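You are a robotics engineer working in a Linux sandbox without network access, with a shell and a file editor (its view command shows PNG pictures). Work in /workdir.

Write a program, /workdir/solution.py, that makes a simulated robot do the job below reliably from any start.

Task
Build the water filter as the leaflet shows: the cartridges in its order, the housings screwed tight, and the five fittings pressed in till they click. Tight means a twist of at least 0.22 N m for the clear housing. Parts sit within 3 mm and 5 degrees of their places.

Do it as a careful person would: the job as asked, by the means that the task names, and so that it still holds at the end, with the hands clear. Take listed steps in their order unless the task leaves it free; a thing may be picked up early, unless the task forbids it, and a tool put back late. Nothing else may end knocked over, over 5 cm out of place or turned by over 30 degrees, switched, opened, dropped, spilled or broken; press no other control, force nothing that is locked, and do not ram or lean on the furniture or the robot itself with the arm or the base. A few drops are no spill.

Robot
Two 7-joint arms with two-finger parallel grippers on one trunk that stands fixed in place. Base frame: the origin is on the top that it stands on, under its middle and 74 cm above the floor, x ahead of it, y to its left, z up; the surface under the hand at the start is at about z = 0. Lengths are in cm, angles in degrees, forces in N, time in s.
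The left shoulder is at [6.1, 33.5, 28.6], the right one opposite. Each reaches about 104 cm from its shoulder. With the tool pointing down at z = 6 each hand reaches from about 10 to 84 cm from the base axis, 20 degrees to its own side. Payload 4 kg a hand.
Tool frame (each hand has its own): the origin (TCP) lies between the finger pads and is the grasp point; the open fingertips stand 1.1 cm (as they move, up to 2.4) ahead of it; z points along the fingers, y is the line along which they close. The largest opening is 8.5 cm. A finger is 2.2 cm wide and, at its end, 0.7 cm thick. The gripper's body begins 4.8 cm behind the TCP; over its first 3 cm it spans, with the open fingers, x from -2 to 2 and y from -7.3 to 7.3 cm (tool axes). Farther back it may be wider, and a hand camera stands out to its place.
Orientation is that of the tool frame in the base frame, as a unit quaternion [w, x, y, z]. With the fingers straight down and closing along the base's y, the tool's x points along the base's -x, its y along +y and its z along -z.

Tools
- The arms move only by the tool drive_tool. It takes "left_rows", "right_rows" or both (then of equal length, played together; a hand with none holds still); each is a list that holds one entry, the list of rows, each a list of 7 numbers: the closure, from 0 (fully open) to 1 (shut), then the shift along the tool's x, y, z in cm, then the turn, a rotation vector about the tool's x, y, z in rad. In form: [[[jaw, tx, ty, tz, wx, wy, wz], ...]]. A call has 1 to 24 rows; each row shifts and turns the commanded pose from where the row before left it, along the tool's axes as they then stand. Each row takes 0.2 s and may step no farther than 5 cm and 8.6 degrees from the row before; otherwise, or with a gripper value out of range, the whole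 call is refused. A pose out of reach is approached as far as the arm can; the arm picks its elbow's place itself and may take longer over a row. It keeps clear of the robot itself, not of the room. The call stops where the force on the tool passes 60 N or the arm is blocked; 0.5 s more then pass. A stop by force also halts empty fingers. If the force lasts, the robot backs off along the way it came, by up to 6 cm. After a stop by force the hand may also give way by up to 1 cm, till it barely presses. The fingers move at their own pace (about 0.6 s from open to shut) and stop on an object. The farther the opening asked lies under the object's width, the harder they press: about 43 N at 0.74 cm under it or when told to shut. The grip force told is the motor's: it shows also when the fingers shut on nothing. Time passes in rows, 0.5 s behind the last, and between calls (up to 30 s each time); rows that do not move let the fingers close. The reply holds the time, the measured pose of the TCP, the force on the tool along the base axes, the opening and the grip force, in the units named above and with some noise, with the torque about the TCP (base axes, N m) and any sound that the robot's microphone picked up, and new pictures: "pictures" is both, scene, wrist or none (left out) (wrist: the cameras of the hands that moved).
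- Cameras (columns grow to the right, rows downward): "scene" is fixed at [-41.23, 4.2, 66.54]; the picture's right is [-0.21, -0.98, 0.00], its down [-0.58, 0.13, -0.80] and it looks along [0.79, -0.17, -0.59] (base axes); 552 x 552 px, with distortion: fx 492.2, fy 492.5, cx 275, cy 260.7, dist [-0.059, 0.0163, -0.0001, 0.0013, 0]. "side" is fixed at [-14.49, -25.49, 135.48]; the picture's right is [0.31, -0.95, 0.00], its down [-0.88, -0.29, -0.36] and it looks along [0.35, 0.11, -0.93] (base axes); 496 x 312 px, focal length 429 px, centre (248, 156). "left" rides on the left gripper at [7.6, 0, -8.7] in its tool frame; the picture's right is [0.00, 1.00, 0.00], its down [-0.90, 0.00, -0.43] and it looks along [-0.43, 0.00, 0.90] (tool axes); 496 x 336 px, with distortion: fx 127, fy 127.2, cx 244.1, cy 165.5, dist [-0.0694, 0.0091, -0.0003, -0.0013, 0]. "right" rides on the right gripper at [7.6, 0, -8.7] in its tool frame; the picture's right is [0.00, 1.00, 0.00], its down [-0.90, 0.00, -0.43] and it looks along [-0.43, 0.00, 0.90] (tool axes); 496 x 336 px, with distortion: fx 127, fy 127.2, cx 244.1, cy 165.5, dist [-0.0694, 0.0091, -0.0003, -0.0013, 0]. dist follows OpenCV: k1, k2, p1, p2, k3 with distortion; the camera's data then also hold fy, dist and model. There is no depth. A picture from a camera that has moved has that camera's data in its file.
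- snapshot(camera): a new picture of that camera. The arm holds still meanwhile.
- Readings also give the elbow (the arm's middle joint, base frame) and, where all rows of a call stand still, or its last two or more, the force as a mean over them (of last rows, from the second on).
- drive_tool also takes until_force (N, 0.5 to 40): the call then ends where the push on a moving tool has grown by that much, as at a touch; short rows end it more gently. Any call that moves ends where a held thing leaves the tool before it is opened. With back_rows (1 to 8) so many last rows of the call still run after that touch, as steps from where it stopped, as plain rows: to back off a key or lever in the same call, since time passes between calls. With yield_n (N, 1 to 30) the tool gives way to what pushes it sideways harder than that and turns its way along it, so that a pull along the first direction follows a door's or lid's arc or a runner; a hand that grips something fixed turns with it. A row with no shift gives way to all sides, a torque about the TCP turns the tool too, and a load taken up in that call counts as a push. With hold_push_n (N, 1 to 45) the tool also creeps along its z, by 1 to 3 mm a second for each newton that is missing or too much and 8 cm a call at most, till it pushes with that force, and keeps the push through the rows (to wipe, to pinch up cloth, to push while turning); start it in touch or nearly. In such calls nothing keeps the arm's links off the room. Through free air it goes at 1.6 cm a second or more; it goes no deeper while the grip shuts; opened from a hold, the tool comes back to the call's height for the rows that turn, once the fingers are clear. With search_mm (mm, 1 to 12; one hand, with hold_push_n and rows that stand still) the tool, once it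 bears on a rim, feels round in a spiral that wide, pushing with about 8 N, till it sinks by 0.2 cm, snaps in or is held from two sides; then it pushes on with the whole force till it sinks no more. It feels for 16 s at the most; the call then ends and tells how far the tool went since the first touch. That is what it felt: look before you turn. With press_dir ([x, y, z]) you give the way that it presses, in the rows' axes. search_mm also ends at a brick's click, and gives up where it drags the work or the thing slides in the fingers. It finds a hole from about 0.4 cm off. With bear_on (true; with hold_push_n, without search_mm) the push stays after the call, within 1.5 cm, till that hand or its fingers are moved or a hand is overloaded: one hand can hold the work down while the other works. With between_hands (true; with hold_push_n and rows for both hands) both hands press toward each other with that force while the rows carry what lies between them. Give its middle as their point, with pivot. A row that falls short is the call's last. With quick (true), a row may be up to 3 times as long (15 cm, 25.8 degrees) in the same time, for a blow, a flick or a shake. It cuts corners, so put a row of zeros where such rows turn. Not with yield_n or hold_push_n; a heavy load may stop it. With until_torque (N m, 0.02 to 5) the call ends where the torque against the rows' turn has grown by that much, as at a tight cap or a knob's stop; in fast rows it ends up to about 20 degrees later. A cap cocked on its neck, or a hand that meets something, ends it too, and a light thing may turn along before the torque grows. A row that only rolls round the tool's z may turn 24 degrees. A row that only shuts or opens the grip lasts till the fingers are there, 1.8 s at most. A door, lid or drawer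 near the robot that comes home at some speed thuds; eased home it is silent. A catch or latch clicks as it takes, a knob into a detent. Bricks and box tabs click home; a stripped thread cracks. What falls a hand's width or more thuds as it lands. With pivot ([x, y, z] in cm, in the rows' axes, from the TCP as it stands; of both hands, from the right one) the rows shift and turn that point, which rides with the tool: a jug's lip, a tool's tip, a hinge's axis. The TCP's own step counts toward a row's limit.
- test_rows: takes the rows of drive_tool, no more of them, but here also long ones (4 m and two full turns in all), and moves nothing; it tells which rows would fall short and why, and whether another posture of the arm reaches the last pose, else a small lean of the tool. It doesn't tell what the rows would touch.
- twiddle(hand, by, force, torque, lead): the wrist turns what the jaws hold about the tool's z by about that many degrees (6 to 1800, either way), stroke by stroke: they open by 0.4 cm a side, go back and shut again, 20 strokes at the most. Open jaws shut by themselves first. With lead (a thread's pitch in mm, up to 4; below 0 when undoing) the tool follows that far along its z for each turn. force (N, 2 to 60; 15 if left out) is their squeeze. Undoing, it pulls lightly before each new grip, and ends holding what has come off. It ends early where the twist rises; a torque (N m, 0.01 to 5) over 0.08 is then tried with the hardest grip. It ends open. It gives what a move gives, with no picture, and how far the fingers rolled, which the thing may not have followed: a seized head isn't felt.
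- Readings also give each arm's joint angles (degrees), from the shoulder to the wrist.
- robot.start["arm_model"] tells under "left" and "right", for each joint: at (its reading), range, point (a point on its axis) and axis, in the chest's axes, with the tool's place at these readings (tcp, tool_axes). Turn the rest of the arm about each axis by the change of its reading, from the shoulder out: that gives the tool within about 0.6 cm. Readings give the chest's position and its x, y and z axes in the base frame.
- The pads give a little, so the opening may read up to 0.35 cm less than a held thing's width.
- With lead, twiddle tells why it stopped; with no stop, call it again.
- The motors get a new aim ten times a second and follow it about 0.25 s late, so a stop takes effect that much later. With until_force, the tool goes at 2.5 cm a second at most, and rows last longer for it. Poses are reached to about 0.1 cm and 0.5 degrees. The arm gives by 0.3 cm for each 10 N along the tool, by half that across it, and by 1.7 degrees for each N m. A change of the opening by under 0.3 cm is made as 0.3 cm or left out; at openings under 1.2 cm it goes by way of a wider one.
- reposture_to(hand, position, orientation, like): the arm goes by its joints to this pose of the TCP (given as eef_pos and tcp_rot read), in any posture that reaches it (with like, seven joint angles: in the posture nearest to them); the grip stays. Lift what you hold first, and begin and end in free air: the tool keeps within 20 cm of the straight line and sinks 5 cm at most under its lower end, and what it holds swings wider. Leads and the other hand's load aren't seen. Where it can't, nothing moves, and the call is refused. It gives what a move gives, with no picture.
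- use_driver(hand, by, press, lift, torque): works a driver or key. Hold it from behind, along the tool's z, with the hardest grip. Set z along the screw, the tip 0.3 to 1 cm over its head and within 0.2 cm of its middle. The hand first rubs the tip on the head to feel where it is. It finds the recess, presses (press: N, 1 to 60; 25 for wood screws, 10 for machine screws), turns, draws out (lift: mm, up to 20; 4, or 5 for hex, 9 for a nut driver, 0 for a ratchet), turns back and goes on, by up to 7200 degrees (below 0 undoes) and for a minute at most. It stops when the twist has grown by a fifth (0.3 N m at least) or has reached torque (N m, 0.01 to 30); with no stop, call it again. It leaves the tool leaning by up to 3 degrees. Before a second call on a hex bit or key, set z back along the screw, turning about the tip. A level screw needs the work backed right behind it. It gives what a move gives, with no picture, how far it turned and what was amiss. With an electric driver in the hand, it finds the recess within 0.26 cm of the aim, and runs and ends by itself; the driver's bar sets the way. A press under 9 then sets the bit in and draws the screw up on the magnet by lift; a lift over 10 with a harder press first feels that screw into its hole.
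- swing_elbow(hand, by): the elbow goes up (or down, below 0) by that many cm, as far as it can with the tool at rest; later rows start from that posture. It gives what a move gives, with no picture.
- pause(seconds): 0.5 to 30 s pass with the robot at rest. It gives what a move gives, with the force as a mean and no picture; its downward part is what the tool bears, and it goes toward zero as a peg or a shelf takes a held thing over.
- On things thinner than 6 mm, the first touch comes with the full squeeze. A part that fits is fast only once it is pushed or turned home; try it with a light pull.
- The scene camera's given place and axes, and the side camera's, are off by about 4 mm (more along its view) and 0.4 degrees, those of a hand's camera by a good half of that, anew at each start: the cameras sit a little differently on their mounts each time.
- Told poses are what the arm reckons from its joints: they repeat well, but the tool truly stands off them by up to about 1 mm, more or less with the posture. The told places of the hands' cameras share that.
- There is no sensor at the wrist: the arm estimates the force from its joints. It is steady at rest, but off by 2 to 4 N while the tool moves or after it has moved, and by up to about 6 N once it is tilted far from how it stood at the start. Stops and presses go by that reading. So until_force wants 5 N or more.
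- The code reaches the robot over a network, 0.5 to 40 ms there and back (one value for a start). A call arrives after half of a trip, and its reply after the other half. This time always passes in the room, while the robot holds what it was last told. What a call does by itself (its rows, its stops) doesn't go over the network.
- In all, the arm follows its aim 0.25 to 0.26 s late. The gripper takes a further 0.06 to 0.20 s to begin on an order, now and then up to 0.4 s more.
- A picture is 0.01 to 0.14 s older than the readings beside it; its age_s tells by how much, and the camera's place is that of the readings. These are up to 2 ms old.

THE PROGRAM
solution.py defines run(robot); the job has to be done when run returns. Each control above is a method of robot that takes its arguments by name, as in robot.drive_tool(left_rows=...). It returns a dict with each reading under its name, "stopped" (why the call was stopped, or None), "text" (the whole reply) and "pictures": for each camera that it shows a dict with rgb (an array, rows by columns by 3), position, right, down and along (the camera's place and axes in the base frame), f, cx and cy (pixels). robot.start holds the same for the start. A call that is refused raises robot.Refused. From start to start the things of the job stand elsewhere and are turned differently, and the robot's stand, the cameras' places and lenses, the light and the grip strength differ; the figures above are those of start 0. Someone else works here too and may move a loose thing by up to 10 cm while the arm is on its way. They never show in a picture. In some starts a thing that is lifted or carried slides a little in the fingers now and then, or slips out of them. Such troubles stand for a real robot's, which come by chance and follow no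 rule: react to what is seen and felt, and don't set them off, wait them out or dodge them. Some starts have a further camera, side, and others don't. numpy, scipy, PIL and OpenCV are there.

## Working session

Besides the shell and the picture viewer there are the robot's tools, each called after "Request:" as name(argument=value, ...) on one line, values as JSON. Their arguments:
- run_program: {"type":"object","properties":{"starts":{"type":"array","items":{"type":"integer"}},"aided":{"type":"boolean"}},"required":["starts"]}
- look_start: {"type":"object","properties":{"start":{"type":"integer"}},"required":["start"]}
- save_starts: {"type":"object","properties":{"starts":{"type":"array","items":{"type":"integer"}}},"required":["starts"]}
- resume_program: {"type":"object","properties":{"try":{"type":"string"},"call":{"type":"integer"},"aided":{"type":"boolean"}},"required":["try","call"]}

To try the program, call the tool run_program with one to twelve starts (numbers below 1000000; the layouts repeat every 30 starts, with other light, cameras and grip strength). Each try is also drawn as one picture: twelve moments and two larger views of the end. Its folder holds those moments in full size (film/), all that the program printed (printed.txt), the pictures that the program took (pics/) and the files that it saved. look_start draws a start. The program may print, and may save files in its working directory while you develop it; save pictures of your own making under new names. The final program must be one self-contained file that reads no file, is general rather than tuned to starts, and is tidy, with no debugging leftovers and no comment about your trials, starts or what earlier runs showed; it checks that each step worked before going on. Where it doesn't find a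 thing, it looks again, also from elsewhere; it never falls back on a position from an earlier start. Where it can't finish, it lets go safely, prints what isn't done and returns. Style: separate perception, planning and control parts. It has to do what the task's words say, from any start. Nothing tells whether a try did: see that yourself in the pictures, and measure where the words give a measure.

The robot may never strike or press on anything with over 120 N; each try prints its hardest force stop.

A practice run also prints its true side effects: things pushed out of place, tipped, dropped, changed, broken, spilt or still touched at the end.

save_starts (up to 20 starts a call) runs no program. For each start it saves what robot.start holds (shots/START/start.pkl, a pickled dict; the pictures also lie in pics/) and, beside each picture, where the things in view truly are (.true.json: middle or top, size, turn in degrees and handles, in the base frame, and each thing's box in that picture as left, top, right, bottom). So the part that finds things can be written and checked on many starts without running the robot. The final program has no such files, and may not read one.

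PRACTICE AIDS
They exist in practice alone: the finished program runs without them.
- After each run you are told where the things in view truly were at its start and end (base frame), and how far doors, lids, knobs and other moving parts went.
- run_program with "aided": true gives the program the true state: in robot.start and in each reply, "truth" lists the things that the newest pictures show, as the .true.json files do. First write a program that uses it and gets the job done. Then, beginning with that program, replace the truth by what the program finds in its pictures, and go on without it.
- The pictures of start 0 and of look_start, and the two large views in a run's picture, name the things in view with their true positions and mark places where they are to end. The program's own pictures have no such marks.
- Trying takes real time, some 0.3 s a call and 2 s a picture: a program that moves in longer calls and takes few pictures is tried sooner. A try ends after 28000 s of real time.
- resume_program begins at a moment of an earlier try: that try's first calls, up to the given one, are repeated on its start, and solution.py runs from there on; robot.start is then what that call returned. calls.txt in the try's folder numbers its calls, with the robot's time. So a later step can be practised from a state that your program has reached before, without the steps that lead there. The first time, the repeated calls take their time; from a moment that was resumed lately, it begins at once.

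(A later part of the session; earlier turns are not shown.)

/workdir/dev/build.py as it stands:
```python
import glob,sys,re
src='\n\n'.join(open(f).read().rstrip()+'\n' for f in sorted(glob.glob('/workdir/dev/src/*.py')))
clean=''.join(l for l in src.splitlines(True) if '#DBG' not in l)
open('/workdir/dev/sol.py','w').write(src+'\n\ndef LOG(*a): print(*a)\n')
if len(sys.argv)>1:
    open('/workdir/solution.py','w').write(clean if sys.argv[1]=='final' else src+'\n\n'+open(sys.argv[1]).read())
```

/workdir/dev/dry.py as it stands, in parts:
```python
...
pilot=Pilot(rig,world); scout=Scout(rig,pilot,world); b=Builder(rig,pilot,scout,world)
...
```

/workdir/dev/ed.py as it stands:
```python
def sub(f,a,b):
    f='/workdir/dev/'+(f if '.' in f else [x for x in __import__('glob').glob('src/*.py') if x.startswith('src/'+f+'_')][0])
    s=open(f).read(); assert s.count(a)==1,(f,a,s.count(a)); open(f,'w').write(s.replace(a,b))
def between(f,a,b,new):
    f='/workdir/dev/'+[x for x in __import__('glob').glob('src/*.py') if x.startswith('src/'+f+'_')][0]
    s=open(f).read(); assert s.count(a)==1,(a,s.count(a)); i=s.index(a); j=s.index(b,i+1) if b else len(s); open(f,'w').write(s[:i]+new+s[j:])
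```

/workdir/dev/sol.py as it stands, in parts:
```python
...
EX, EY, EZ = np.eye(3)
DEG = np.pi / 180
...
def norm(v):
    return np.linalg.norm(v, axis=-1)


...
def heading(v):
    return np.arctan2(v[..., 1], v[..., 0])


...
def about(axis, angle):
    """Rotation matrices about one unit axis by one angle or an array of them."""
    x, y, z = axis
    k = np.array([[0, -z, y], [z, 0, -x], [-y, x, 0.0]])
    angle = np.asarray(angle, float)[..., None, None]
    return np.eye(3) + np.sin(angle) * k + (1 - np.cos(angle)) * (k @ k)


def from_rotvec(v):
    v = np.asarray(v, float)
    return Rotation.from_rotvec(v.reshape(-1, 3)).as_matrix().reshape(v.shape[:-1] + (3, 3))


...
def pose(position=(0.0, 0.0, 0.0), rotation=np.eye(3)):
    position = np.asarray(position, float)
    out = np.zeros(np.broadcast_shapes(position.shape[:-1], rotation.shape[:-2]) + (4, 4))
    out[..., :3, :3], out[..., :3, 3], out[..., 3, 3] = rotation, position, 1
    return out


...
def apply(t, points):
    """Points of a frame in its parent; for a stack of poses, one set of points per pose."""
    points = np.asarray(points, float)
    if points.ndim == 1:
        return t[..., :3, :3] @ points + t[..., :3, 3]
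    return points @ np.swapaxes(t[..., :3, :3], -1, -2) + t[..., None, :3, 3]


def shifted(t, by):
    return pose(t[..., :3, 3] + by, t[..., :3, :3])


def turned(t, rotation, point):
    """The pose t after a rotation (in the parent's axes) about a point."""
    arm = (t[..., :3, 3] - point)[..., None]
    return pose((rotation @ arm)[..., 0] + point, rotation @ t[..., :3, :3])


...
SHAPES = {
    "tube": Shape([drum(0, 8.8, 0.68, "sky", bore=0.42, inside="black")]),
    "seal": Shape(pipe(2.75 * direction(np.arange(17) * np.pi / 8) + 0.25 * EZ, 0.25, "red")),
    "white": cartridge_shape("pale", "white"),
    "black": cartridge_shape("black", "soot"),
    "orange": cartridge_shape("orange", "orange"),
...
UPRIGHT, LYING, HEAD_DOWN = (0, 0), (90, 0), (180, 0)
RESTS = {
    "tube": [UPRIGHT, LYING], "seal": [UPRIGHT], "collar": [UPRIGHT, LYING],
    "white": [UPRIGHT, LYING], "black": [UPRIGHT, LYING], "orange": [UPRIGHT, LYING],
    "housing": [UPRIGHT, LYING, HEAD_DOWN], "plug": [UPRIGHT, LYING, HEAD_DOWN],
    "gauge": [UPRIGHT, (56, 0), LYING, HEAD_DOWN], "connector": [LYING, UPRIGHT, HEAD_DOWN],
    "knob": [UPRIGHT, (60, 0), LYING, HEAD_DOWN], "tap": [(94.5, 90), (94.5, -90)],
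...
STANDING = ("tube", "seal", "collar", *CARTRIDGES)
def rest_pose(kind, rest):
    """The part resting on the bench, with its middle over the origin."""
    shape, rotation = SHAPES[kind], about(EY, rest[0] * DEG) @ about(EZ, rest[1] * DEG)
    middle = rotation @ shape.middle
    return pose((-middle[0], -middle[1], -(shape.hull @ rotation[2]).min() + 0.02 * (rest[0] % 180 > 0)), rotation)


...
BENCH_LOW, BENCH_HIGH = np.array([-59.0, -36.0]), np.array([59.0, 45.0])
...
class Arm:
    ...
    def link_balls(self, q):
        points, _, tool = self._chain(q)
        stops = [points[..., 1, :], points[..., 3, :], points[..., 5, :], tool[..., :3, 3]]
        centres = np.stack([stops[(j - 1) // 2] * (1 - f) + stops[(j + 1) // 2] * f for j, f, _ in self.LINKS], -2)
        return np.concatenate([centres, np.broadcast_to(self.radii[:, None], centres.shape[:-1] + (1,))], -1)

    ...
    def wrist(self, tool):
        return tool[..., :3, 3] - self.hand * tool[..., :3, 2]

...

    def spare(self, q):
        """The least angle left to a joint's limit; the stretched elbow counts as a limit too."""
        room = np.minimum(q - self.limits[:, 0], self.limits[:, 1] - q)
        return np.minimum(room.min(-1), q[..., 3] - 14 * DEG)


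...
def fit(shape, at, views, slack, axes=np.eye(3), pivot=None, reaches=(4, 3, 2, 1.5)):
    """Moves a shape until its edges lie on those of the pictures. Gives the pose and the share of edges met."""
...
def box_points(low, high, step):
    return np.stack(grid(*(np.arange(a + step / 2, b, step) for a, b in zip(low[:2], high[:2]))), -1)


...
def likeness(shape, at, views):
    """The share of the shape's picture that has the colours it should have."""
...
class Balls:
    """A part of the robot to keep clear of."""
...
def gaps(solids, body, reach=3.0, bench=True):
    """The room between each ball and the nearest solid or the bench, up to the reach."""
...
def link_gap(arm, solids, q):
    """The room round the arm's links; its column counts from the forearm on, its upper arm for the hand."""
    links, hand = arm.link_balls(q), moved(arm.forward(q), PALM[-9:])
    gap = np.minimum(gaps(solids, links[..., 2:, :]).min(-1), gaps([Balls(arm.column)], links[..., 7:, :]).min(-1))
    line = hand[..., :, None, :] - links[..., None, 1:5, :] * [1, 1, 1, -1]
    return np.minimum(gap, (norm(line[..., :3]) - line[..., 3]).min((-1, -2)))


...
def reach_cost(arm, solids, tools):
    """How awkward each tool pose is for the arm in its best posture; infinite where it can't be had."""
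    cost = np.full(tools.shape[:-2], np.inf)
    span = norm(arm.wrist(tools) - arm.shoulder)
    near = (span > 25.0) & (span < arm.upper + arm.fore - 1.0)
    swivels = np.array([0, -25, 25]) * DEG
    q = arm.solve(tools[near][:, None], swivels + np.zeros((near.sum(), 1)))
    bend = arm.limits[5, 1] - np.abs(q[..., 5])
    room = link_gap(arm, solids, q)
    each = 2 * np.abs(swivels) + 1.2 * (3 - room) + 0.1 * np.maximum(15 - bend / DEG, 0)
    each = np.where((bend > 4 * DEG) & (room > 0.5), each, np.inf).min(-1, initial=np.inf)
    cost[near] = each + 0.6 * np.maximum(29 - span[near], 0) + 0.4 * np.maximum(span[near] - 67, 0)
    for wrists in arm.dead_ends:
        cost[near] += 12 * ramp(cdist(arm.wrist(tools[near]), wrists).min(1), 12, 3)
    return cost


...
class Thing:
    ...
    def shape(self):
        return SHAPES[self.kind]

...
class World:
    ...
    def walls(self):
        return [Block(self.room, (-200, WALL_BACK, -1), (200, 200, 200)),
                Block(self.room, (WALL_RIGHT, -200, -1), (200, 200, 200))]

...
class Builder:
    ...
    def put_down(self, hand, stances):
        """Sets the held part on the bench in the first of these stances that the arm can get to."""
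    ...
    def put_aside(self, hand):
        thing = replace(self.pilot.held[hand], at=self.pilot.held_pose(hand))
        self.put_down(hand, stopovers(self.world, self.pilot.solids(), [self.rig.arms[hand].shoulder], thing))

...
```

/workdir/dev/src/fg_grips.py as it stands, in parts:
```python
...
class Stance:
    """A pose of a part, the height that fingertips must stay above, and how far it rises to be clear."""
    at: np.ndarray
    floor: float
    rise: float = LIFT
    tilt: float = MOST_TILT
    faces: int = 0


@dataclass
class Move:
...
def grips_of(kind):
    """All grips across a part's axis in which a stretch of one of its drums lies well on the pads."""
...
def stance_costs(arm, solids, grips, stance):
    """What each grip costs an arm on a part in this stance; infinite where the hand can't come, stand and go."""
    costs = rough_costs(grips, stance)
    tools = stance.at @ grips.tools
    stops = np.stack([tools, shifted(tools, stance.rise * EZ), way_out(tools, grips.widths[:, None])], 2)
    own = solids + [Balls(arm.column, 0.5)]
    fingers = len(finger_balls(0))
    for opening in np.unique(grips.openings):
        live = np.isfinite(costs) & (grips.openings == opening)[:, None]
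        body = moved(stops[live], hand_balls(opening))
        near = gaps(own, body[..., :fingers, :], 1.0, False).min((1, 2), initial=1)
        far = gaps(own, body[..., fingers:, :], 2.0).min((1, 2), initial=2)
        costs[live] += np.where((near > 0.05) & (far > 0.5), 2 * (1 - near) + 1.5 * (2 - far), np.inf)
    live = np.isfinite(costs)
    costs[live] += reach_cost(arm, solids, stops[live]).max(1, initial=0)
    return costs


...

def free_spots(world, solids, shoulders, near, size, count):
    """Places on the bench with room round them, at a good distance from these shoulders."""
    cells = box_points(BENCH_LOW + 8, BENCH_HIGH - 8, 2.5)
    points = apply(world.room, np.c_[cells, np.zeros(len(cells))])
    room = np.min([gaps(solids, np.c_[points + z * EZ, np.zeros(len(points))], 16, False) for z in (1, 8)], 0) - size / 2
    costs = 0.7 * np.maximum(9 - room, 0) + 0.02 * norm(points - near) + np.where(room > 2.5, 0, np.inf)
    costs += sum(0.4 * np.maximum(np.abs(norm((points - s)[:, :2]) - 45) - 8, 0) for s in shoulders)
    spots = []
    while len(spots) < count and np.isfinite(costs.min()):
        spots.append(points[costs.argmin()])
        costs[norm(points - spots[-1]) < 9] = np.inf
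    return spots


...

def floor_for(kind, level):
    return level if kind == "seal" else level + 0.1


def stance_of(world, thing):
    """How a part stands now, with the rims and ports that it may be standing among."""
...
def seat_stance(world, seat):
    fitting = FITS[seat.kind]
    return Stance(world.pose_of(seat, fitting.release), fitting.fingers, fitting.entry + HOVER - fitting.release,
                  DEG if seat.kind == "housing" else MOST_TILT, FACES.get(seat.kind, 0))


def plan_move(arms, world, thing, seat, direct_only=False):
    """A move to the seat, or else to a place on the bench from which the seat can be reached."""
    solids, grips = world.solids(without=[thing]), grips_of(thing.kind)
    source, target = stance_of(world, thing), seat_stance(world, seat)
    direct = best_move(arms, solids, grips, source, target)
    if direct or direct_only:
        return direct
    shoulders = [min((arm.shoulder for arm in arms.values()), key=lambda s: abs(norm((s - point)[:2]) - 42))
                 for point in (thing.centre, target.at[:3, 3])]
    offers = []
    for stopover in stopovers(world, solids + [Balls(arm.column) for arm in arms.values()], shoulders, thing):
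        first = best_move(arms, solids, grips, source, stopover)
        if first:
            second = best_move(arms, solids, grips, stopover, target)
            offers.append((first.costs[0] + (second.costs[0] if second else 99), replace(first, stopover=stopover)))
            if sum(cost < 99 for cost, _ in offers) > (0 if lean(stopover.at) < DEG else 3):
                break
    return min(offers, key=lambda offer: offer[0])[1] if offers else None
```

View /workdir/v/a.png

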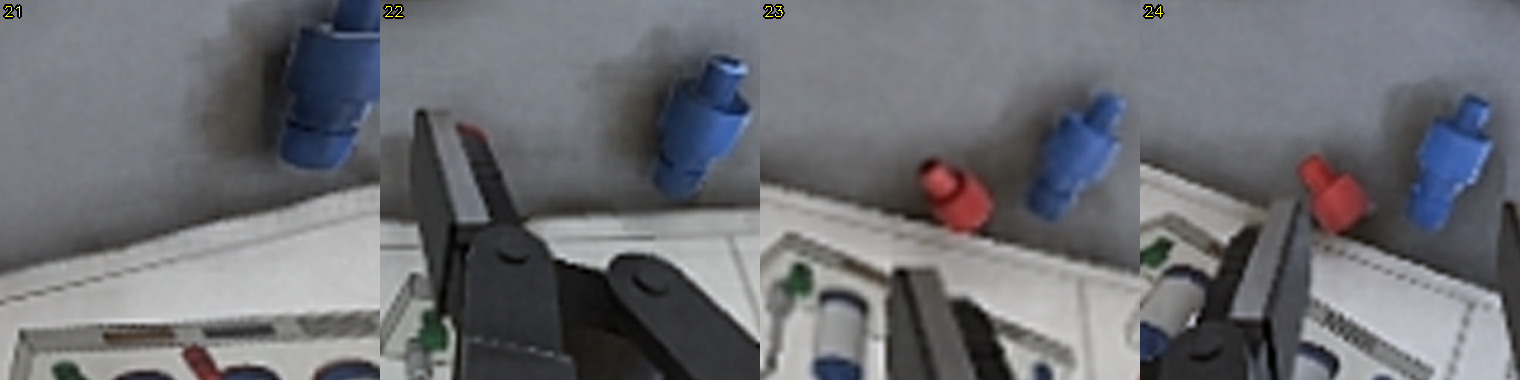

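```bash
cd /workdir/dev; cat ed.py; cat > e1.py <<'E'
from ed import *
sub('c','''    def spare(self, q):''','''    def backward(self, points):
        """A cost for reaching behind the shoulder, or across the mast."""
        outward = heading(points - self.shoulder) * np.sign(self.shoulder[1])
        return 0.15 * np.maximum(np.abs(outward - 12 * DEG) / DEG - 95, 0)

    def spare(self, q):''')
sub('e','''    cost[near] = each + 0.6 * np.maximum(29 - span[near], 0) + 0.4 * np.maximum(span[near] - 67, 0)
''','''    cost[near] = (each + 0.6 * np.maximum(29 - span[near], 0) + 0.4 * np.maximum(span[near] - 67, 0)
                  + arm.backward(arm.wrist(tools[near])))
''')
sub('fg','''    """A pose of a part, the height that fingertips must stay above, and how far it rises to be clear."""
''','''    """A pose of a part, the height that fingertips must stay above, and how far it rises to be clear.

    With some slack the fingers may brush what stands next to it.
    """
''')
sub('fg','''    faces: int = 0

''','''    faces: int = 0
    slack: float = 0.0

''')
sub('fg','''np.where((near > 0.05) & (far > 0.5), 2 * (1 - near) + 1.5 * (2 - far), np.inf)''',
'''np.where((near > 0.05 - stance.slack) & (far > 0.5 - stance.slack / 4),
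                                2 * (1 - near) + 1.5 * (2 - far) + 20 * np.maximum(-near, 0), np.inf)''')
between('fg','def free_spots(','def floor_for(','''def free_spots(world, solids, arms, near, size, count):
    """Places on the bench with room round them that these arms reach with ease."""
    cells = box_points(BENCH_LOW + 7, BENCH_HIGH - 7, 2.5)
    points = apply(world.room, np.c_[cells, np.zeros(len(cells))])
    room = np.min([gaps(solids, np.c_[points + z * EZ, np.zeros(len(points))], 16, False) for z in (1, 8)], 0)
    room = np.minimum(room, gaps(world.walls(), np.c_[points, np.full(len(points), 9)], 16, False)) - size / 2
    costs = 0.7 * np.maximum(9 - room, 0) + 0.02 * norm(points - near) + np.where(room > 2.5, 0, np.inf)
    for arm in arms:
        costs += 0.4 * np.maximum(np.abs(norm((points - arm.shoulder)[:, :2]) - 46) - 8, 0) + 2 * arm.backward(points)
    spots = []
    while len(spots) < count and np.isfinite(costs.min()):
        spots.append(points[costs.argmin()])
        costs[norm(points - spots[-1]) < 9] = np.inf
    return spots


def rests_on_the_way(kind):
    """The ways in which a part can be set down safely, the more upright one first."""
    return [UPRIGHT, LYING] if kind in (*STANDING, "housing") else [RESTS["tap"][0] if kind == "tap" else LYING]


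def stopovers(world, solids, arms, thing, rest, count=3):
    """Stances on the bench for these arms. A lying part has its top toward one side of the first arm."""
    size = np.ptp(thing.shape.hull, axis=0)
    drop = 0.3 * (size[2] < 5 and thing.kind not in STANDING)
    for spot in free_spots(world, solids, arms, thing.centre, size[0] if rest == UPRIGHT else size[2], count):
        for yaw in [0] if rest == UPRIGHT else heading(arms[0].shoulder - spot) + np.array([50, -50, 110, -110]) * DEG:
            yield Stance(pose(spot + drop * EZ, about(EZ, yaw)) @ rest_pose(thing.kind, rest), floor_for(thing.kind, 0))


''')
s=open('src/fg_grips.py').read(); s=s[:s.index('def plan_move(')]+'''def plan_move(arms, world, thing, seat, direct_only=False):
    """A move to the seat, or else to a stop-over. Fingers may brush other things only where nothing else works."""
    solids, grips, target = world.solids(without=[thing]), grips_of(thing.kind), seat_stance(world, seat)
    for slack in (0.0,) if direct_only else (0.0, 0.6, 1.2):
        source = replace(stance_of(world, thing), slack=slack)
        move = best_move(arms, solids, grips, source, target)
        if move or direct_only:
            return move
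        move = move_to_stopover(arms, world, thing, source, target)
        if move:
            return move
    return None


def move_to_stopover(arms, world, thing, source, target):
    """The best move to a stance from which the seat can be reached, if need be by way of an upright stance."""
    solids, grips = world.solids(without=[thing]), grips_of(thing.kind)
    around = solids + [Balls(arm.column) for arm in arms.values()]
    takers, bringers = ([arms[move.hand]] if move else []
                        for move in (best_move(arms, solids, grips, stance, stance) for stance in (source, target)))
    teams = [takers] if takers == bringers else [bringers + takers, takers]
    goals, offers = [(0.0, target)], []
    for rest in rests_on_the_way(thing.kind) if takers else []:
        onward = []
        for stance in (s for team in teams for s in stopovers(world, around, team, thing, rest)):
            first = best_move(arms, solids, grips, source, stance)
            if first or rest == UPRIGHT:
                seconds = ((cost, best_move(arms, solids, grips, stance, goal)) for cost, goal in goals)
                onward.append((next((cost + move.costs[0] for cost, move in seconds if move), 99), stance))
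            if first and norm(stance.at - source.at).max() > 1:
                offers.append((first.costs[0] + onward[-1][0], replace(first, stopover=stance)))
            if sum(cost < 99 for cost, _ in offers) > (1 if rest == UPRIGHT else 3):
                break
        if any(cost < 99 for cost, _ in offers):
            break
        goals += sorted(onward, key=lambda goal: goal[0])[:1]
    return min(offers, key=lambda offer: offer[0])[1] if offers else None
'''
open('src/fg_grips.py','w').write(s)
sub('j','''        self.put_down(hand, stopovers(self.world, self.pilot.solids(), [self.rig.arms[hand].shoulder], thing))''',
'''        self.put_down(hand, (stance for rest in rests_on_the_way(thing.kind) for stance in
                             stopovers(self.world, self.pilot.solids(), [self.rig.arms[hand]], thing, rest)))''')
E
python3 e1.py; python3 build.py; cat > dd <<'E'
#!/bin/bash
# dd layouts... : dry runs, two at a time
printf '%s\n' "$@" | xargs -P2 -I{} sh -c 'timeout 500 python3 dry.py {} $V 2>&1 | tr "\n" " " | cut -c1-${W:-500} > /tmp/d{}.txt'
for l in "$@"; do cat /tmp/d$l.txt; done
E
chmod +x dd; time FROM=12 ./dd 3 11 7 10 0 1
```

```text
def sub(f,a,b):
    f='/workdir/dev/'+(f if '.' in f else [x for x in __import__('glob').glob('src/*.py') if x.startswith('src/'+f+'_')][0])
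    s=open(f).read(); assert s.count(a)==1,(f,a,s.count(a)); open(f,'w').write(s.replace(a,b))
def between(f,a,b,new):
    f='/workdir/dev/'+[x for x in __import__('glob').glob('src/*.py') if x.startswith('src/'+f+'_')][0]
    s=open(f).read(); assert s.count(a)==1,(a,s.count(a)); i=s.index(a); j=s.index(b,i+1) if b else len(s); open(f,'w').write(s[:i]+new+s[j:])
[hou [36, -38] r2>[10, -14]] [hou [13, -10] l5>[43, 45]U] hou9 [hou [3, -20] l5>[43, 45]U] [hou [28, -26] l8>[51, 43]U] [plu [51, 5] l8>[53, 37]] [con [37, 0] r7>[12, 10]] tap9 L3 calls [301, 75] t 451 
[hou [11, -21] l2>[36, 63]] [hou [36, 58] l5>[36, 58]U] hou7 [hou [21, -33] r4>[15, -2]U] [plu [39, -35] r9>[46, -31]] [con [57, -18] r2>[52, -29]] RAI DET tap13 [kno [36, 0] l8>[41, 54]] [kno [41, 53] l6>[42, 52]] [kno [41, 53] l6>[41, 51]] kno8 L11 calls [354, 84] t 544 
[hou [29, -18] l4>[28, -15]U] [hou [56, -13] l4>[30, -15]U] [hou [9, 12] l6>[23, -17]U] [plu [39, 30] r12>[34, -14]] RAI DET plu6 tap9 CLE L7 calls [329, 72] t 467 
DET [hou [10, -18] l12>[48, 38]U] hou6 RAI DET DET the housing of socket 3: the right hand finds no way DET DET [hou [9, -46] r37>[8, -9]] RAI DET [hou [13, -10] l6>[48, 38]U] hou18 [plu [29, -33] l10>[49, 36]] DET RAI tap11 L10 calls [294, 67] t 447 
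[hou [30, -37] r4>[9, -15]U] [hou [55, -37] r4>[9, -15]U] [hou [65, -42] r4>[59, -44]U] [plu [43, 0] l16>[8, -15]] DET DET the plug: there is no place to put it down DET DET DET DET putting the plug aside: there is no place to put it down the plug: the hand has no room there RAI DET DET DET DET DET DET putting the plug aside: there is no place to put it down the plug: the hand has no room there DET DET DET DET DET DET putting the plug aside: there is no place to put it down the plug: the hand ha
[hou [49, -36] r4>[44, -1]U] hou8 [hou [53, -54] r4>[44, -1]U] hou6 [hou [69, -46] r1>[63, -40]] [hou [59, -44] r4>[59, -44]U] hou8 [plu [31, -3] r8>[21, -27]] RAI REP plu12 RAI [tap [70, -21] r14>[49, -54]] tap18 L1 calls [315, 78] t 480 
real	2m59.098s
user	5m14.466s
sys	0m3.170s
```

```bash
cd /workdir/dev; (FROM=15 TO=16 timeout 200 python3 dry.py 0 v 2>&1 | head -24 | cut -c1-260) & (FROM=12 TO=15 timeout 200 python3 dry.py 10 v 2>&1 | head -14 | cut -c1-260 > /tmp/x); wait; cat /tmp/x
```

```text
[plu [43, 0] l16>[8, -15]] DET DET 
NOWAY left carry other [-77.  39. -79. 116.  44.  63. 134.] [ 37. -48.  17.]
 from q [24. 27. -0. 87.  0. 65. 91.] [49.5  13.25 22.  ] to [  6.51 -14.64   7.1 ] q [ 122.   58.    0.   98.   62.   70. -151.]
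  [('link Balls[-9, 0, 49] 3', 13), ('hand Balls[6, -33, 15]', 6), ('hand Drums[39, -20, 9]', 3), ('hand Drums[33, -14, 9]', 2), ('hand Drums[27, -8, 9]', 2)]
the plug: there is no place to put it down
DET DET 
NOWAY left carry other [-77.  39. -79. 116.  44.  63. 134.] [ 37. -48.  17.]
 from q [24. 27. -0. 87.  0. 65. 91.] [49.5  13.25 22.  ] to [  6.51 -14.64   7.1 ] q [ 122.   58.    0.   98.   62.   70. -151.]
  [('link Balls[-9, 0, 49] 3', 13), ('hand Balls[6, -33, 15]', 6), ('hand Drums[39, -20, 9]', 3), ('hand Drums[33, -14, 9]', 2), ('hand Drums[27, -8, 9]', 2)]
DET DET 
NOWAY left carry other [-77.  39. -79. 116.  44.  63. 134.] [ 37. -48.  17.]
 from q [24. 27. -0. 87.  0. 65. 91.] [49.5  13.25 22.  ] to [ -2.18 -15.97   7.1 ] q [ 130.   59.    0.   94.   63.   70. -149.]
  [('hand Balls[6, -33, 15]', 17), ('link Balls[-9, 0, 49] 3', 3), ('hand Balls[-9, 0, 49]', 2), ('hand Drums[39, -20, 9]', 2), ('hand Drums[33, -14, 9]', 2)]
putting the plug aside: there is no place to put it down
the plug: the hand has no room there
RAI DET DET 
NOWAY left carry other [-77.  39. -79. 116.  44.  63. 134.] [ 37. -48.  17.]
 from q [ 28.  16.   5. 101.  -2.  63. -87.] [42.25 16.63 24.  ] to [  6.51 -14.64   7.1 ] q [ 122.   58.    0.   98.   62.   70. -151.]
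  [('link Balls[-9, 0, 49] 3', 8), ('hand Drums[33, -14, 9]', 6), ('hand Drums[39, -20, 9]', 2), ('hand Balls[6, -33, 15]', 2), ('hand Drums[27, -8, 9]', 1)]
DET DET 
NOWAY left carry other [-77.  39. -79. 116.  44.  63. 134.] [ 37. -48.  17.]
 from q [ 28.  16.   5. 101.  -2.  63. -87.] [42.26 16.63 24.  ] to [ -2.18 -15.97   7.1 ] q [ 130.   59.    0.   94.   63.   70. -149.]
  [('link Balls[-9, 0, 49] 3', 8), ('hand Drums[33, -14, 9]', 6), ('hand Balls[6, -33, 15]', 6), ('hand Drums[27, -8, 9]', 1)]
DET DET 
DET [hou [10, -18] l12>[48, 38]U] [hou [48, 38] l2] hou6 RAI DET DET 
NOWAY right come_before other [ 74.  31. -15. 110.  33.  56. -81.] [19. -2. 12.]
 from q [ 15.  15. -11. 118.   4.  47.  87.] [ 36.8  -19.17  17.  ] to [  1.92 -43.64   7.99] q [-137.   40.    0.  132.  -11.   53.   88.]
  [('hand Block[28, -130, 99]', 9)]
the housing of socket 3: the right hand finds no way
DET DET [hou [9, -46] r37>[8, -9]] RAI DET [hou [13, -10] l6>[48, 38]U] [hou [48, 38] l2] hou17 [plu [29, -33] l10>[49, 36]] DET [plu [48, 35] r16] L10 calls [152, 31] t 244
```

```bash
cd /workdir/dev; awk '/^def fit\(/,/^def calibrate/' src/d_perception.py; awk '/^def likeness/,/^def find_manifold/' src/d_perception.py; grep -n "^def \|^class " src/d_perception.py | tr '\n' ' '
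```

```text
def fit(shape, at, views, slack, axes=np.eye(3), pivot=None, reaches=(4, 3, 2, 1.5)):
    """Moves a shape until its edges lie on those of the pictures. Gives the pose and the share of edges met."""
    frame = pose(apply(at, shape.hull.mean(0)) if pivot is None else pivot, axes)
    spent, support = np.zeros(6), 0.0
    for reach in reaches:
        points, gradients, offsets, strengths = (
            np.concatenate(x) for x in zip(*(measure_edges(shape, at, view, reach) for view in views)))
        if len(points) < 8:
            return at, 0.0
        rows = motion_rows(points, gradients, frame)
        step = robust_step(rows, offsets, strengths, np.maximum(slack, 1e-4), spent, reach)
        motion = nudge(frame, step)
        at, frame, spent = motion @ at, pose(apply(motion, frame[:3, 3]), axes), spent + step
        support = float(np.mean(strengths * np.exp(-((offsets - rows @ step) / 0.8) ** 2)))
    return at, support


def calibrate(shape, at, views, mounts):
def likeness(shape, at, views):
    """The share of the shape's picture that has the colours it should have."""
    values = []
    inner = np.concatenate([shape.a + share * shape.length[:, None] * shape.axis for share in (0.2, 0.5, 0.8)])
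    rims = shape.hull.reshape(len(shape.a), 2, 16, 3)
    middles = rims.mean(2, keepdims=True)
    rims = 0.3 * middles + 0.6 * rims + 0.1 * middles[:, ::-1]
    points = apply(at, np.concatenate([inner, rims.reshape(-1, 3)[::2]]))
    for view in views:
        seen = points[view.sees(points)]
        eye = apply(inverse(at), view.eye)
        looks = shape.cast(eye, unit(apply(inverse(at), seen) - eye))[0]
        for name, look in LOOK.items():
            if look and (looks == look).any():
                values.append(sample(view.feature(LIKENESS.get(name, "plain")), view.project(seen[looks == look])))
    return float(np.concatenate(values).mean()) if values else 0.0


def settle(kind, at, views, reaches=(4, 3, 2, 1.5), slack=1.0):
    """Fits a resting part to the pictures. Gives its pose and a score from 0 to 1."""
    shape = SHAPES[kind]
    turn = 0.3 * (abs(at[2, 2]) < 0.99)
    at, support = fit(shape, at, views, [slack, slack, 0, 0, 0, turn], reaches=reaches)
    return at, support * np.sqrt(likeness(shape, at, views))


def search(kind, plan, floors, tries):
    """Poses at which a part may rest, with their scores, best first. A floor is a height and its cells."""
    found = []
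    size = np.ptp(SHAPES[kind].hull, axis=0).max()
    for floor, allowed, rests in floors:
        for rest in rests if allowed.any() else ():
            angles = np.arange(0, 360, 360 if rest[0] % 180 == 0 else 7.5 if size > 6 else 30) * DEG
            scores, chosen = plan.best(part_template(kind, rest, floor), angles)
            scores[~allowed] = -9
            for cell in plan.peaks(scores, tries, 2.5, max(0.06, 0.35 * scores.max())):
                at = pose(plan.points[cell] + floor * EZ, about(EZ, chosen[cell])) @ rest_pose(kind, rest)
                views = best_views(plan.views, apply(at, SHAPES[kind].middle), 4)
                if views:
                    found.append(settle(kind, at, views)[::-1])
    return sorted(found, key=lambda each: -each[0])


def facing(kind, at, views):
    """The part's pose, turned about its axis to where the pictures show its mark."""
    if kind not in FACE_MARKS:
        return at
    feature, z, radii, mark = FACE_MARKS[kind]
    angles = np.arange(120) * 3 * DEG
    points = apply(at, (np.linspace(*radii, 6)[:, None, None] * direction(angles) + z * EZ).reshape(-1, 3))
    wave = 0j
    for view in views:
        ring = sample(view.feature(feature), view.project(points)).reshape(6, -1).mean(0)
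        ring = np.maximum(ring - np.percentile(ring, 85), 0) if FACES[kind] == 1 else ring
        frontal = max(unit(view.eye - points[0]) @ at[:3, 2], 0) ** 8
        wave += frontal * view.sees(points).all() * view.scale(points[0]) * (ring @ np.exp(1j * FACES[kind] * angles))
    return at @ spun(wrap(np.angle(wave) - FACES[kind] * mark) / FACES[kind]) if wave else at


def find_racks(plan, allowed):
    """The poses of the wooden racks, by name."""
    racks = {}
    for name, size in RACKS.items():
        low, high = -size / 2, size / 2
        template = [patch("wood", size[2], box_points(low, high, 0.4), 1),
                    patch("wood", size[2], frame_points(low, high, 1.5, 0.4), -1)]
        if name == "tube":
            template += [patch("blue", z, PEGS.a[:, :2], 0.3) for z in (2.0, 5.0)]
        if name == "seal":
            template.append(patch("red", size[2], box_points(low, high, 0.4), 4))
        scores, angles = plan.best(template, np.arange(0, 180, 2) * DEG)
        for taken, at in racks.items():
            allowed = allowed & ~plan.within(at, -RACKS[taken] / 2 - 1, RACKS[taken] / 2 + 1)
        scores[~allowed] = -9
        cell = np.unravel_index(scores.argmax(), scores.shape)
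        if scores[cell] > 0.42:
            racks[name] = pose(plan.points[cell], about(EZ, angles[cell]))
    return racks


def find_leaflet(views, usual):
    """The leaflet's frame, by the step in brightness at its lower edge and its sides."""
    half = LEAFLET_WIDTH / 2
    lower = np.c_[np.linspace(-half + 1, half - 1, 16), np.zeros((16, 2))]
    side = np.c_[np.full(8, half), np.zeros(8), np.linspace(1, 15, 8)]
    edge = np.concatenate([lower, side, side * [-1, 1, 1]])
    inward = np.repeat([EZ, -EX, EX], [16, 8, 8], 0)
    views = best_views(views, usual[:3, 3], 8)
    at = usual
    for reach, step, turn in ((7, 1.0, 2.5), (1.2, 0.3, 0.6)):
        x, y, yaw = grid(*[np.arange(-reach, reach + 0.01, step)] * 2, np.arange(-4, 5) * turn * DEG)
        poses = at @ pose(np.c_[x, y, 0 * x], about(EZ, yaw))
        score = 0
        for view in views:
            inner, outer = (apply(poses @ LEAFLET_LEAN, edge + way * 0.6 * step * inward) for way in (1, -1))
            light, pixels = view.feature("light"), view.project(outer)
            rise = sample(light, view.project(inner)) - sample(light, pixels)
            score = score + (np.clip(rise, -0.2, 0.2) * view.sees(outer, pixels)).mean(1)
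        at = poses[score.argmax()]
    return at


INKS = {"white": (0.8, 0.78, 0.72), "black": (0.3, 0.3, 0.3), "orange": (0.7, 0.5, 0.33)}
CARTRIDGE_DRAWINGS = np.array([[11.2, 0, 24.6], [13.4, 0, 24.2], [15.6, 0, 23.8]])


def read_cartridges(view, leaflet):
    """The cartridges in the leaflet's third step from left to right, and how clearly that order beats the next."""
    def colours(points):
        points = apply(leaflet @ LEAFLET_LEAN, points.reshape(-1, 3)).reshape(points.shape)
        return sample(view.colour, view.project(points)), view.sees(points)

    def box(xs, zs):
        return np.stack(grid(xs, [0.0], zs), -1)

    paper, seen = colours(CARTRIDGE_DRAWINGS[1] + box(np.linspace(-5, 5, 21), np.linspace(-3, 1.5, 10)))
    shifts = box(np.linspace(-0.9, 0.9, 13), np.linspace(-0.7, 0.7, 9))
    inks, clear = colours(shifts[:, None, None] + CARTRIDGE_DRAWINGS[:, None] + box((-0.25, 0, 0.25), (-0.4, 0, 0.4)))
    if not clear[len(shifts) // 2].all():
        return None, 0.0
    inks = inks.mean(2) / np.percentile(paper[seen], 70, axis=0)
    misfit = {order: norm(inks - [INKS[name] for name in order]).sum(1).min() for order in permutations(CARTRIDGES)}
    best, second = sorted(misfit, key=misfit.get)[:2]
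    return best, float(1 - misfit[best] / misfit[second])
5:def ramp(x, low, high): 9:def sample(image, pixels): 18:class View: 115:def measure_edges(shape, at, view, reach): 146:def motion_rows(points, gradients, frame): 152:def nudge(frame, step): 156:def robust_step(rows, offsets, weights, slack, spent, reach): 166:def fit(shape, at, views, slack, axes=np.eye(3), pivot=None, reaches=(4, 3, 2, 1.5)): 183:def calibrate(shape, at, views, mounts): 208:class Plan: 273:def patch(feature, z, points, weight): 278:def box_points(low, high, step): 282:def frame_points(low, high, width, step): 287:def find_manifold(views): 309:def part_template(kind, rest, floor): 337:def best_views(views, point, count): 347:def likeness(shape, at, views): 365:def settle(kind, at, views, reaches=(4, 3, 2, 1.5), slack=1.0): 373:def search(kind, plan, floors, tries): 390:def facing(kind, at, views): 406:def find_racks(plan, allowed): 427:def find_leaflet(views, usual): 453:def read_cartridges(view, leaflet): 
```

```bash
cd /workdir/dev; for s in 0 1 2 3 4; do awk '/SEAT 6 /,/SEAT 12 /' ../runs/024_start$s/log.txt | grep -E "entered|down \[|doesn't|inspect|in hand|bears" | grep -B4 -A2 -E "down \[" | sed -E 's/ +/ /g; s/force \[.* ([-0-9.]+) ?\]/F\1/; s/in hand ([0-9.]+) free ([0-9.]+) change \[.* ([-0-9.]+) ?\] pitch ([-0-9.]+).*/H\1,\2,z\3,p\4/; s/inspect ([a-z]+) score ([0-9.]+).*/I \1 \2;/' | grep -vE "^--|bears" | tr '\n' ' ' | tr ';' '\n' | grep -E "collar|doesn" | cut -c1-330; done
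```

```text
  H0.36,0.40,z0.08,p-1.3  H0.42,0.44,z-0.04,p1.0  H0.27,0.32,z-0.02,p-2.6  H0.23,0.26,z-0.1,p4.6  entered False [ 0.05 -0.01 10.8 ] F1.6  down [ 0.06 -0.03 10. ] F6.6 tips 10.42  I collar 0.49
  H0.19,0.19,z-0.01,p0.8  H0.39,0.41,z-0.,p-2.3  H0.22,0.38,z0.21,p-2.5  H0.28,0.28,z-0.01,p-0.2  entered False [ 0.01 -0.05 11.41] F7.4  down [-0.03 0.02 11.4 ] F2.8 tips 11.91 PRINT the collar of socket 3: it doesn't go down onto its seat  H0.30,0.36,z-0.1,p-0.3  H0.28,0.32,z0.05,p-2.6  H0.34,0.37,z0.01,p-2.1  entered False [-
  H0.32,0.34,z-0.02,p-1.6  H0.56,0.57,z0.01,p2.0  H0.34,0.43,z-0.01,p-3.3  H0.30,0.37,z-0.02,p-2.6  entered False [ 0.03 0.07 10.81] F0.  down [ 0.05 0.05 10. ] F5.9 tips 10.40  I collar 0.25
  H0.38,0.42,z-0.02,p-3.1  H0.31,0.37,z-0.01,p-3.8  entered False [ 0.05 0.08 10.77] F0.3  down [0.02 0.13 9.99] F4.3 tips 10.36  I collar 0.57
  H0.22,0.33,z-0.07,p-1.5  H0.23,0.35,z-0.08,p-1.3  entered False [ 0.01 -0. 10.9 ] F2.  down [0.03 0. 9.99] F4.1 tips 10.40  I collar 0.61
  H0.17,0.29,z0.17,p-0.6  H0.40,0.44,z0.03,p-2.1  H0.18,0.25,z0.01,p-4.4  H0.43,0.46,z-0.02,p0.7  entered False [ 0.05 -0. 10.74] F-0.1  down [-0.02 0.03 10.03] F2.6 tips 10.40  I collar 0.11
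  I collar 0.27
  H0.41,0.50,z-0.03,p1.1  H0.28,0.32,z-0.01,p-2.6  H0.27,0.24,z-0.17,p21.2  entered False [ 0.01 -0.01 10.78] F1.8  down [-0. 0.01 10.01] F6.6 tips 10.37  I collar 0.44
  H0.30,0.45,z-0.08,p1.0  H0.37,0.41,z0.04,p-1.7  entered False [ 0.04 -0.05 10.85] F0.9  down [ 0.01 -0.03 10.01] F3.1 tips 10.43  I collar 0.13
  I collar 0.26
  H0.30,0.36,z-0.04,p-2.8  H0.39,0.40,z-0.01,p-0.6  H0.29,0.33,z-0.06,p-0.6  entered False [-0.05 0.01 10.8 ] F-0.8  down [-0.03 0.06 10.03] F4.5 tips 10.41  I collar 0.55
  H0.56,0.57,z0.02,p-0.6  H0.07,0.45,z-0.3,p-3.8  H0.31,0.29,z-0.04,p10.0  H0.28,0.29,z0.04,p-3.0  entered False [ 0.02 0.05 10.91] F0.8  down [0.14 0.04 9.99] F5.4 tips 10.39  I collar 0.52
  H0.37,0.43,z-0.06,p-1.2  H0.45,0.46,z-0.01,p-1.1  entered False [-0.04 0.12 10.87] F2.3  down [-0.07 0.06 10.04] F2.3 tips 10.44  I collar 0.43
```

```bash
cd /workdir/dev; cat > e2.py <<'E'
from ed import *
sub('d','''def search(kind, plan, floors, tries):''','''def tumble(kind, at, views, spread=1.0):
    """The best fit near a pose for a part that may be leaning any way. Gives its pose and its score."""
    shape, random, finds = SHAPES[kind], np.random.default_rng(0), []
    for count, size in ((300, spread), (120, 0.4 * spread)):
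        guesses = [shifted(turned(at, from_rotvec(size * random.normal(0, 0.5, 3)), apply(at, shape.middle)),
                           size * random.normal((0, 0, 0.5), 1.0)) for _ in range(count)]
        guesses = [shifted(guess, max(0, -apply(guess, shape.hull)[:, 2].min()) * EZ) for guess in guesses]
        for guess in sorted(guesses, key=lambda guess: -likeness(shape, guess, views))[:count // 20] + [at]:
            guess, support = fit(shape, guess, views, [1, 1, 1, 0.3, 0.3, 0.3], reaches=(7, 5, 3, 2, 1.5))
            if apply(guess, shape.hull)[:, 2].min() > -0.4:
                finds.append((guess, support * np.sqrt(likeness(shape, guess, views))))
        at, score = max(finds, key=lambda find: find[1], default=(at, 0.0))
    return at, score


def search(kind, plan, floors, tries):''')
sub('e','''    room = link_gap(arm, solids, q)
    each = 2 * np.abs(swivels) + 1.2 * (3 - room) + 0.1 * np.maximum(15 - bend / DEG, 0)
''','''    room = link_gap(arm, solids, q)
    each = 2 * np.abs(swivels) + 1.2 * (3 - room) + 0.1 * np.maximum(15 - bend / DEG, 0)
    for azimuth in (92 * DEG, 112 * DEG):
        beyond = np.abs(q[..., 0]) > azimuth
        passing = np.c_[np.copysign(azimuth, q[beyond, 0]), q[beyond, 1:]]
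        each[beyond] += 20 * (gaps(solids, arm.link_balls(passing)[:, 2:]).min(1, initial=3) < 0)
''')
E
python3 e2.py; python3 build.py; grep -n "PRINT\|left the tool" ../runs/023_start*/log.txt | cut -c1-150 | head; grep -n "runview" -A8 tv.py | head -30
```

```text
../runs/023_start0/log.txt:128:  #74 drive l n1  t118 p[26.51, -7.62, 7.18] F[0.2, 0.9, 0.5] M0.05 w5.2 q[90, 42, 42, 104, -37, 48, 142] stopped in ro
../runs/023_start0/log.txt:143:  #84 drive l n1  t133 p[26.71, -8.45, 7.79] F[0.6, 0.9, 1.0] M-0.03 w5.2 q[99, 44, 58, 115, -65, 47, 79] stopped in ro
../runs/023_start0/log.txt:205:  #119 drive r n1  t180 p[32.65, -13.94, 7.77] F[1.3, -1.3, -0.5] M-0.12 w5.17 q[32, 26, -5, 127, 4, 28, -76] stops so 
../runs/023_start0/log.txt:226:  #132 drive r n1  t196 p[32.58, -13.7, 7.67] F[0.5, -2.2, 2.1] M-0.1 w5.17 q[20, 28, -21, 126, 20, 30, -2] stops so fa
../runs/023_start0/log.txt:241:PRINT the seal of socket 2: it isn't on its seat
../runs/023_start0/log.txt:249:PRINT the seal of socket 2: no grip is free
../runs/023_start0/log.txt:361:PRINT the seal of socket 2: it isn't on its seat
../runs/023_start0/log.txt:425:  #241 drive l n1  t330 p[32.34, -14.33, 6.12] F[1.1, 2.9, 8.0] M-0.08 w5.41 q[85, 52, 45, 87, -42, 58, 42] stops so fa
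../runs/023_start0/log.txt:426:  #242 drive l n1  t330 p[32.23, -14.39, 7.66] F[1.0, 1.1, 1.6] M-0.03 w5.27 q[86, 51, 45, 86, -40, 59, 41] stops so fa
../runs/023_start0/log.txt:451:  #257 drive l n1  t349 p[32.48, -13.94, 6.79] F[-1.7, 1.2, -0.2] M-0.12 w5.2 q[74, 47, 23, 85, -22, 52, 117] stops so 
53:def runview(run,i,mounts=None):
54-    d=pickle.load(open(f'/workdir/runs/{run}/views/{i:03d}.pkl','rb'))
55-    v=View(d['picture'],blockers(d['state'],d['camera']),d['bench'].astype(float),d['camera']); v.state=d['state']; v.n=i; v.call=d['call']
56-    v.frame=v.told@(d['mount'] if mounts is None else mounts.get(d['camera'],np.eye(4))); return v
57:def runviews(run): return [runview(run,i) for i in range(len(glob.glob(f'/workdir/runs/{run}/views/*.pkl')))]
58-def ortho(views,at,z=0,low=(-62,-38),high=(62,48),cell=.2):
59-    xs,ys=np.meshgrid(np.arange(low[0],high[0],cell),np.arange(high[1],low[1],-cell)); P=apply(at,np.stack([xs,ys,xs*0+z],-1).reshape(-1,3))
60-    tot=0;W=0
61-    for v in views:
62-        px=v.project(P); l=P-v.eye; w=(v.sees(P,px)*(v.scale(P)*l[:,2]/norm(l))**2)**2; tot=tot+sample(v.colour,px)*w[:,None]; W=W+w
63-    return np.ascontiguousarray(np.clip(tot/(W[:,None]+1e-3)*120,0,255).astype(np.uint8).reshape(xs.shape+(3,)))
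64-def overlay(w,vs,z=1.2,cell=.14,low=(-62,-38),high=(62,36)):
65-    im=ortho(vs,w.room,z,low,high,cell); back=inverse(w.room)
```

```bash
cd /workdir/dev; ls -la src; wc -l src/*; cat opts.json; nproc; free -g
```

```text
total 160
drwxr-xr-x 2 agent agent  4096 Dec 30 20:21 .
drwxr-xr-x 5 agent agent  4096 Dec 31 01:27 ..
-rw-r--r-- 1 agent agent  3433 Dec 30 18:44 a_common.py
-rw-r--r-- 1 agent agent 12435 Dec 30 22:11 b_models.py
-rw-r--r-- 1 agent agent  7926 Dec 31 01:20 c_robot.py
-rw-r--r-- 1 agent agent 25130 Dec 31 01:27 d_perception.py
-rw-r--r-- 1 agent agent 12796 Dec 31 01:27 e_motion.py
-rw-r--r-- 1 agent agent  6668 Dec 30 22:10 f_world.py
-rw-r--r-- 1 agent agent 14274 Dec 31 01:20 fg_grips.py
-rw-r--r-- 1 agent agent  4317 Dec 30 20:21 g_rig.py
-rw-r--r-- 1 agent agent  9984 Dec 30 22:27 h_pilot.py
-rw-r--r-- 1 agent agent  8185 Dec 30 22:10 i_scout.py
-rw-r--r-- 1 agent agent 24218 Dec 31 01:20 j_builder.py
-rw-r--r-- 1 agent agent  1297 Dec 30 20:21 k_run.py
   120 src/a_common.py
   246 src/b_models.py
   158 src/c_robot.py
   485 src/d_perception.py
   250 src/e_motion.py
   145 src/f_world.py
   280 src/fg_grips.py
    99 src/g_rig.py
   183 src/h_pilot.py
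   141 src/i_scout.py
   428 src/j_builder.py
    29 src/k_run.py
  2564 total
{"rounds":4,"goon":1,"loud":1,"skip":[15,16,17,18,19],"6":{"skip":[0,1,2,3,4,5,6,7,8,9,10,11,12,13,14]},"8":{"skip":[0,1,2,3,4,5,6,7,8,9,10,11,12,13,14]},"9":{"skip":[0,1,2,3,4,5,6,7,8,9,10,11]},"stop":20,"0":{"stop":12},"1":{"stop":12},"2":{"stop":12},"3":{"stop":12}}
2
               total        used        free      shared  buff/cache   available
Mem:               3           0           3           0           0           3
Swap:              0           0           0
```

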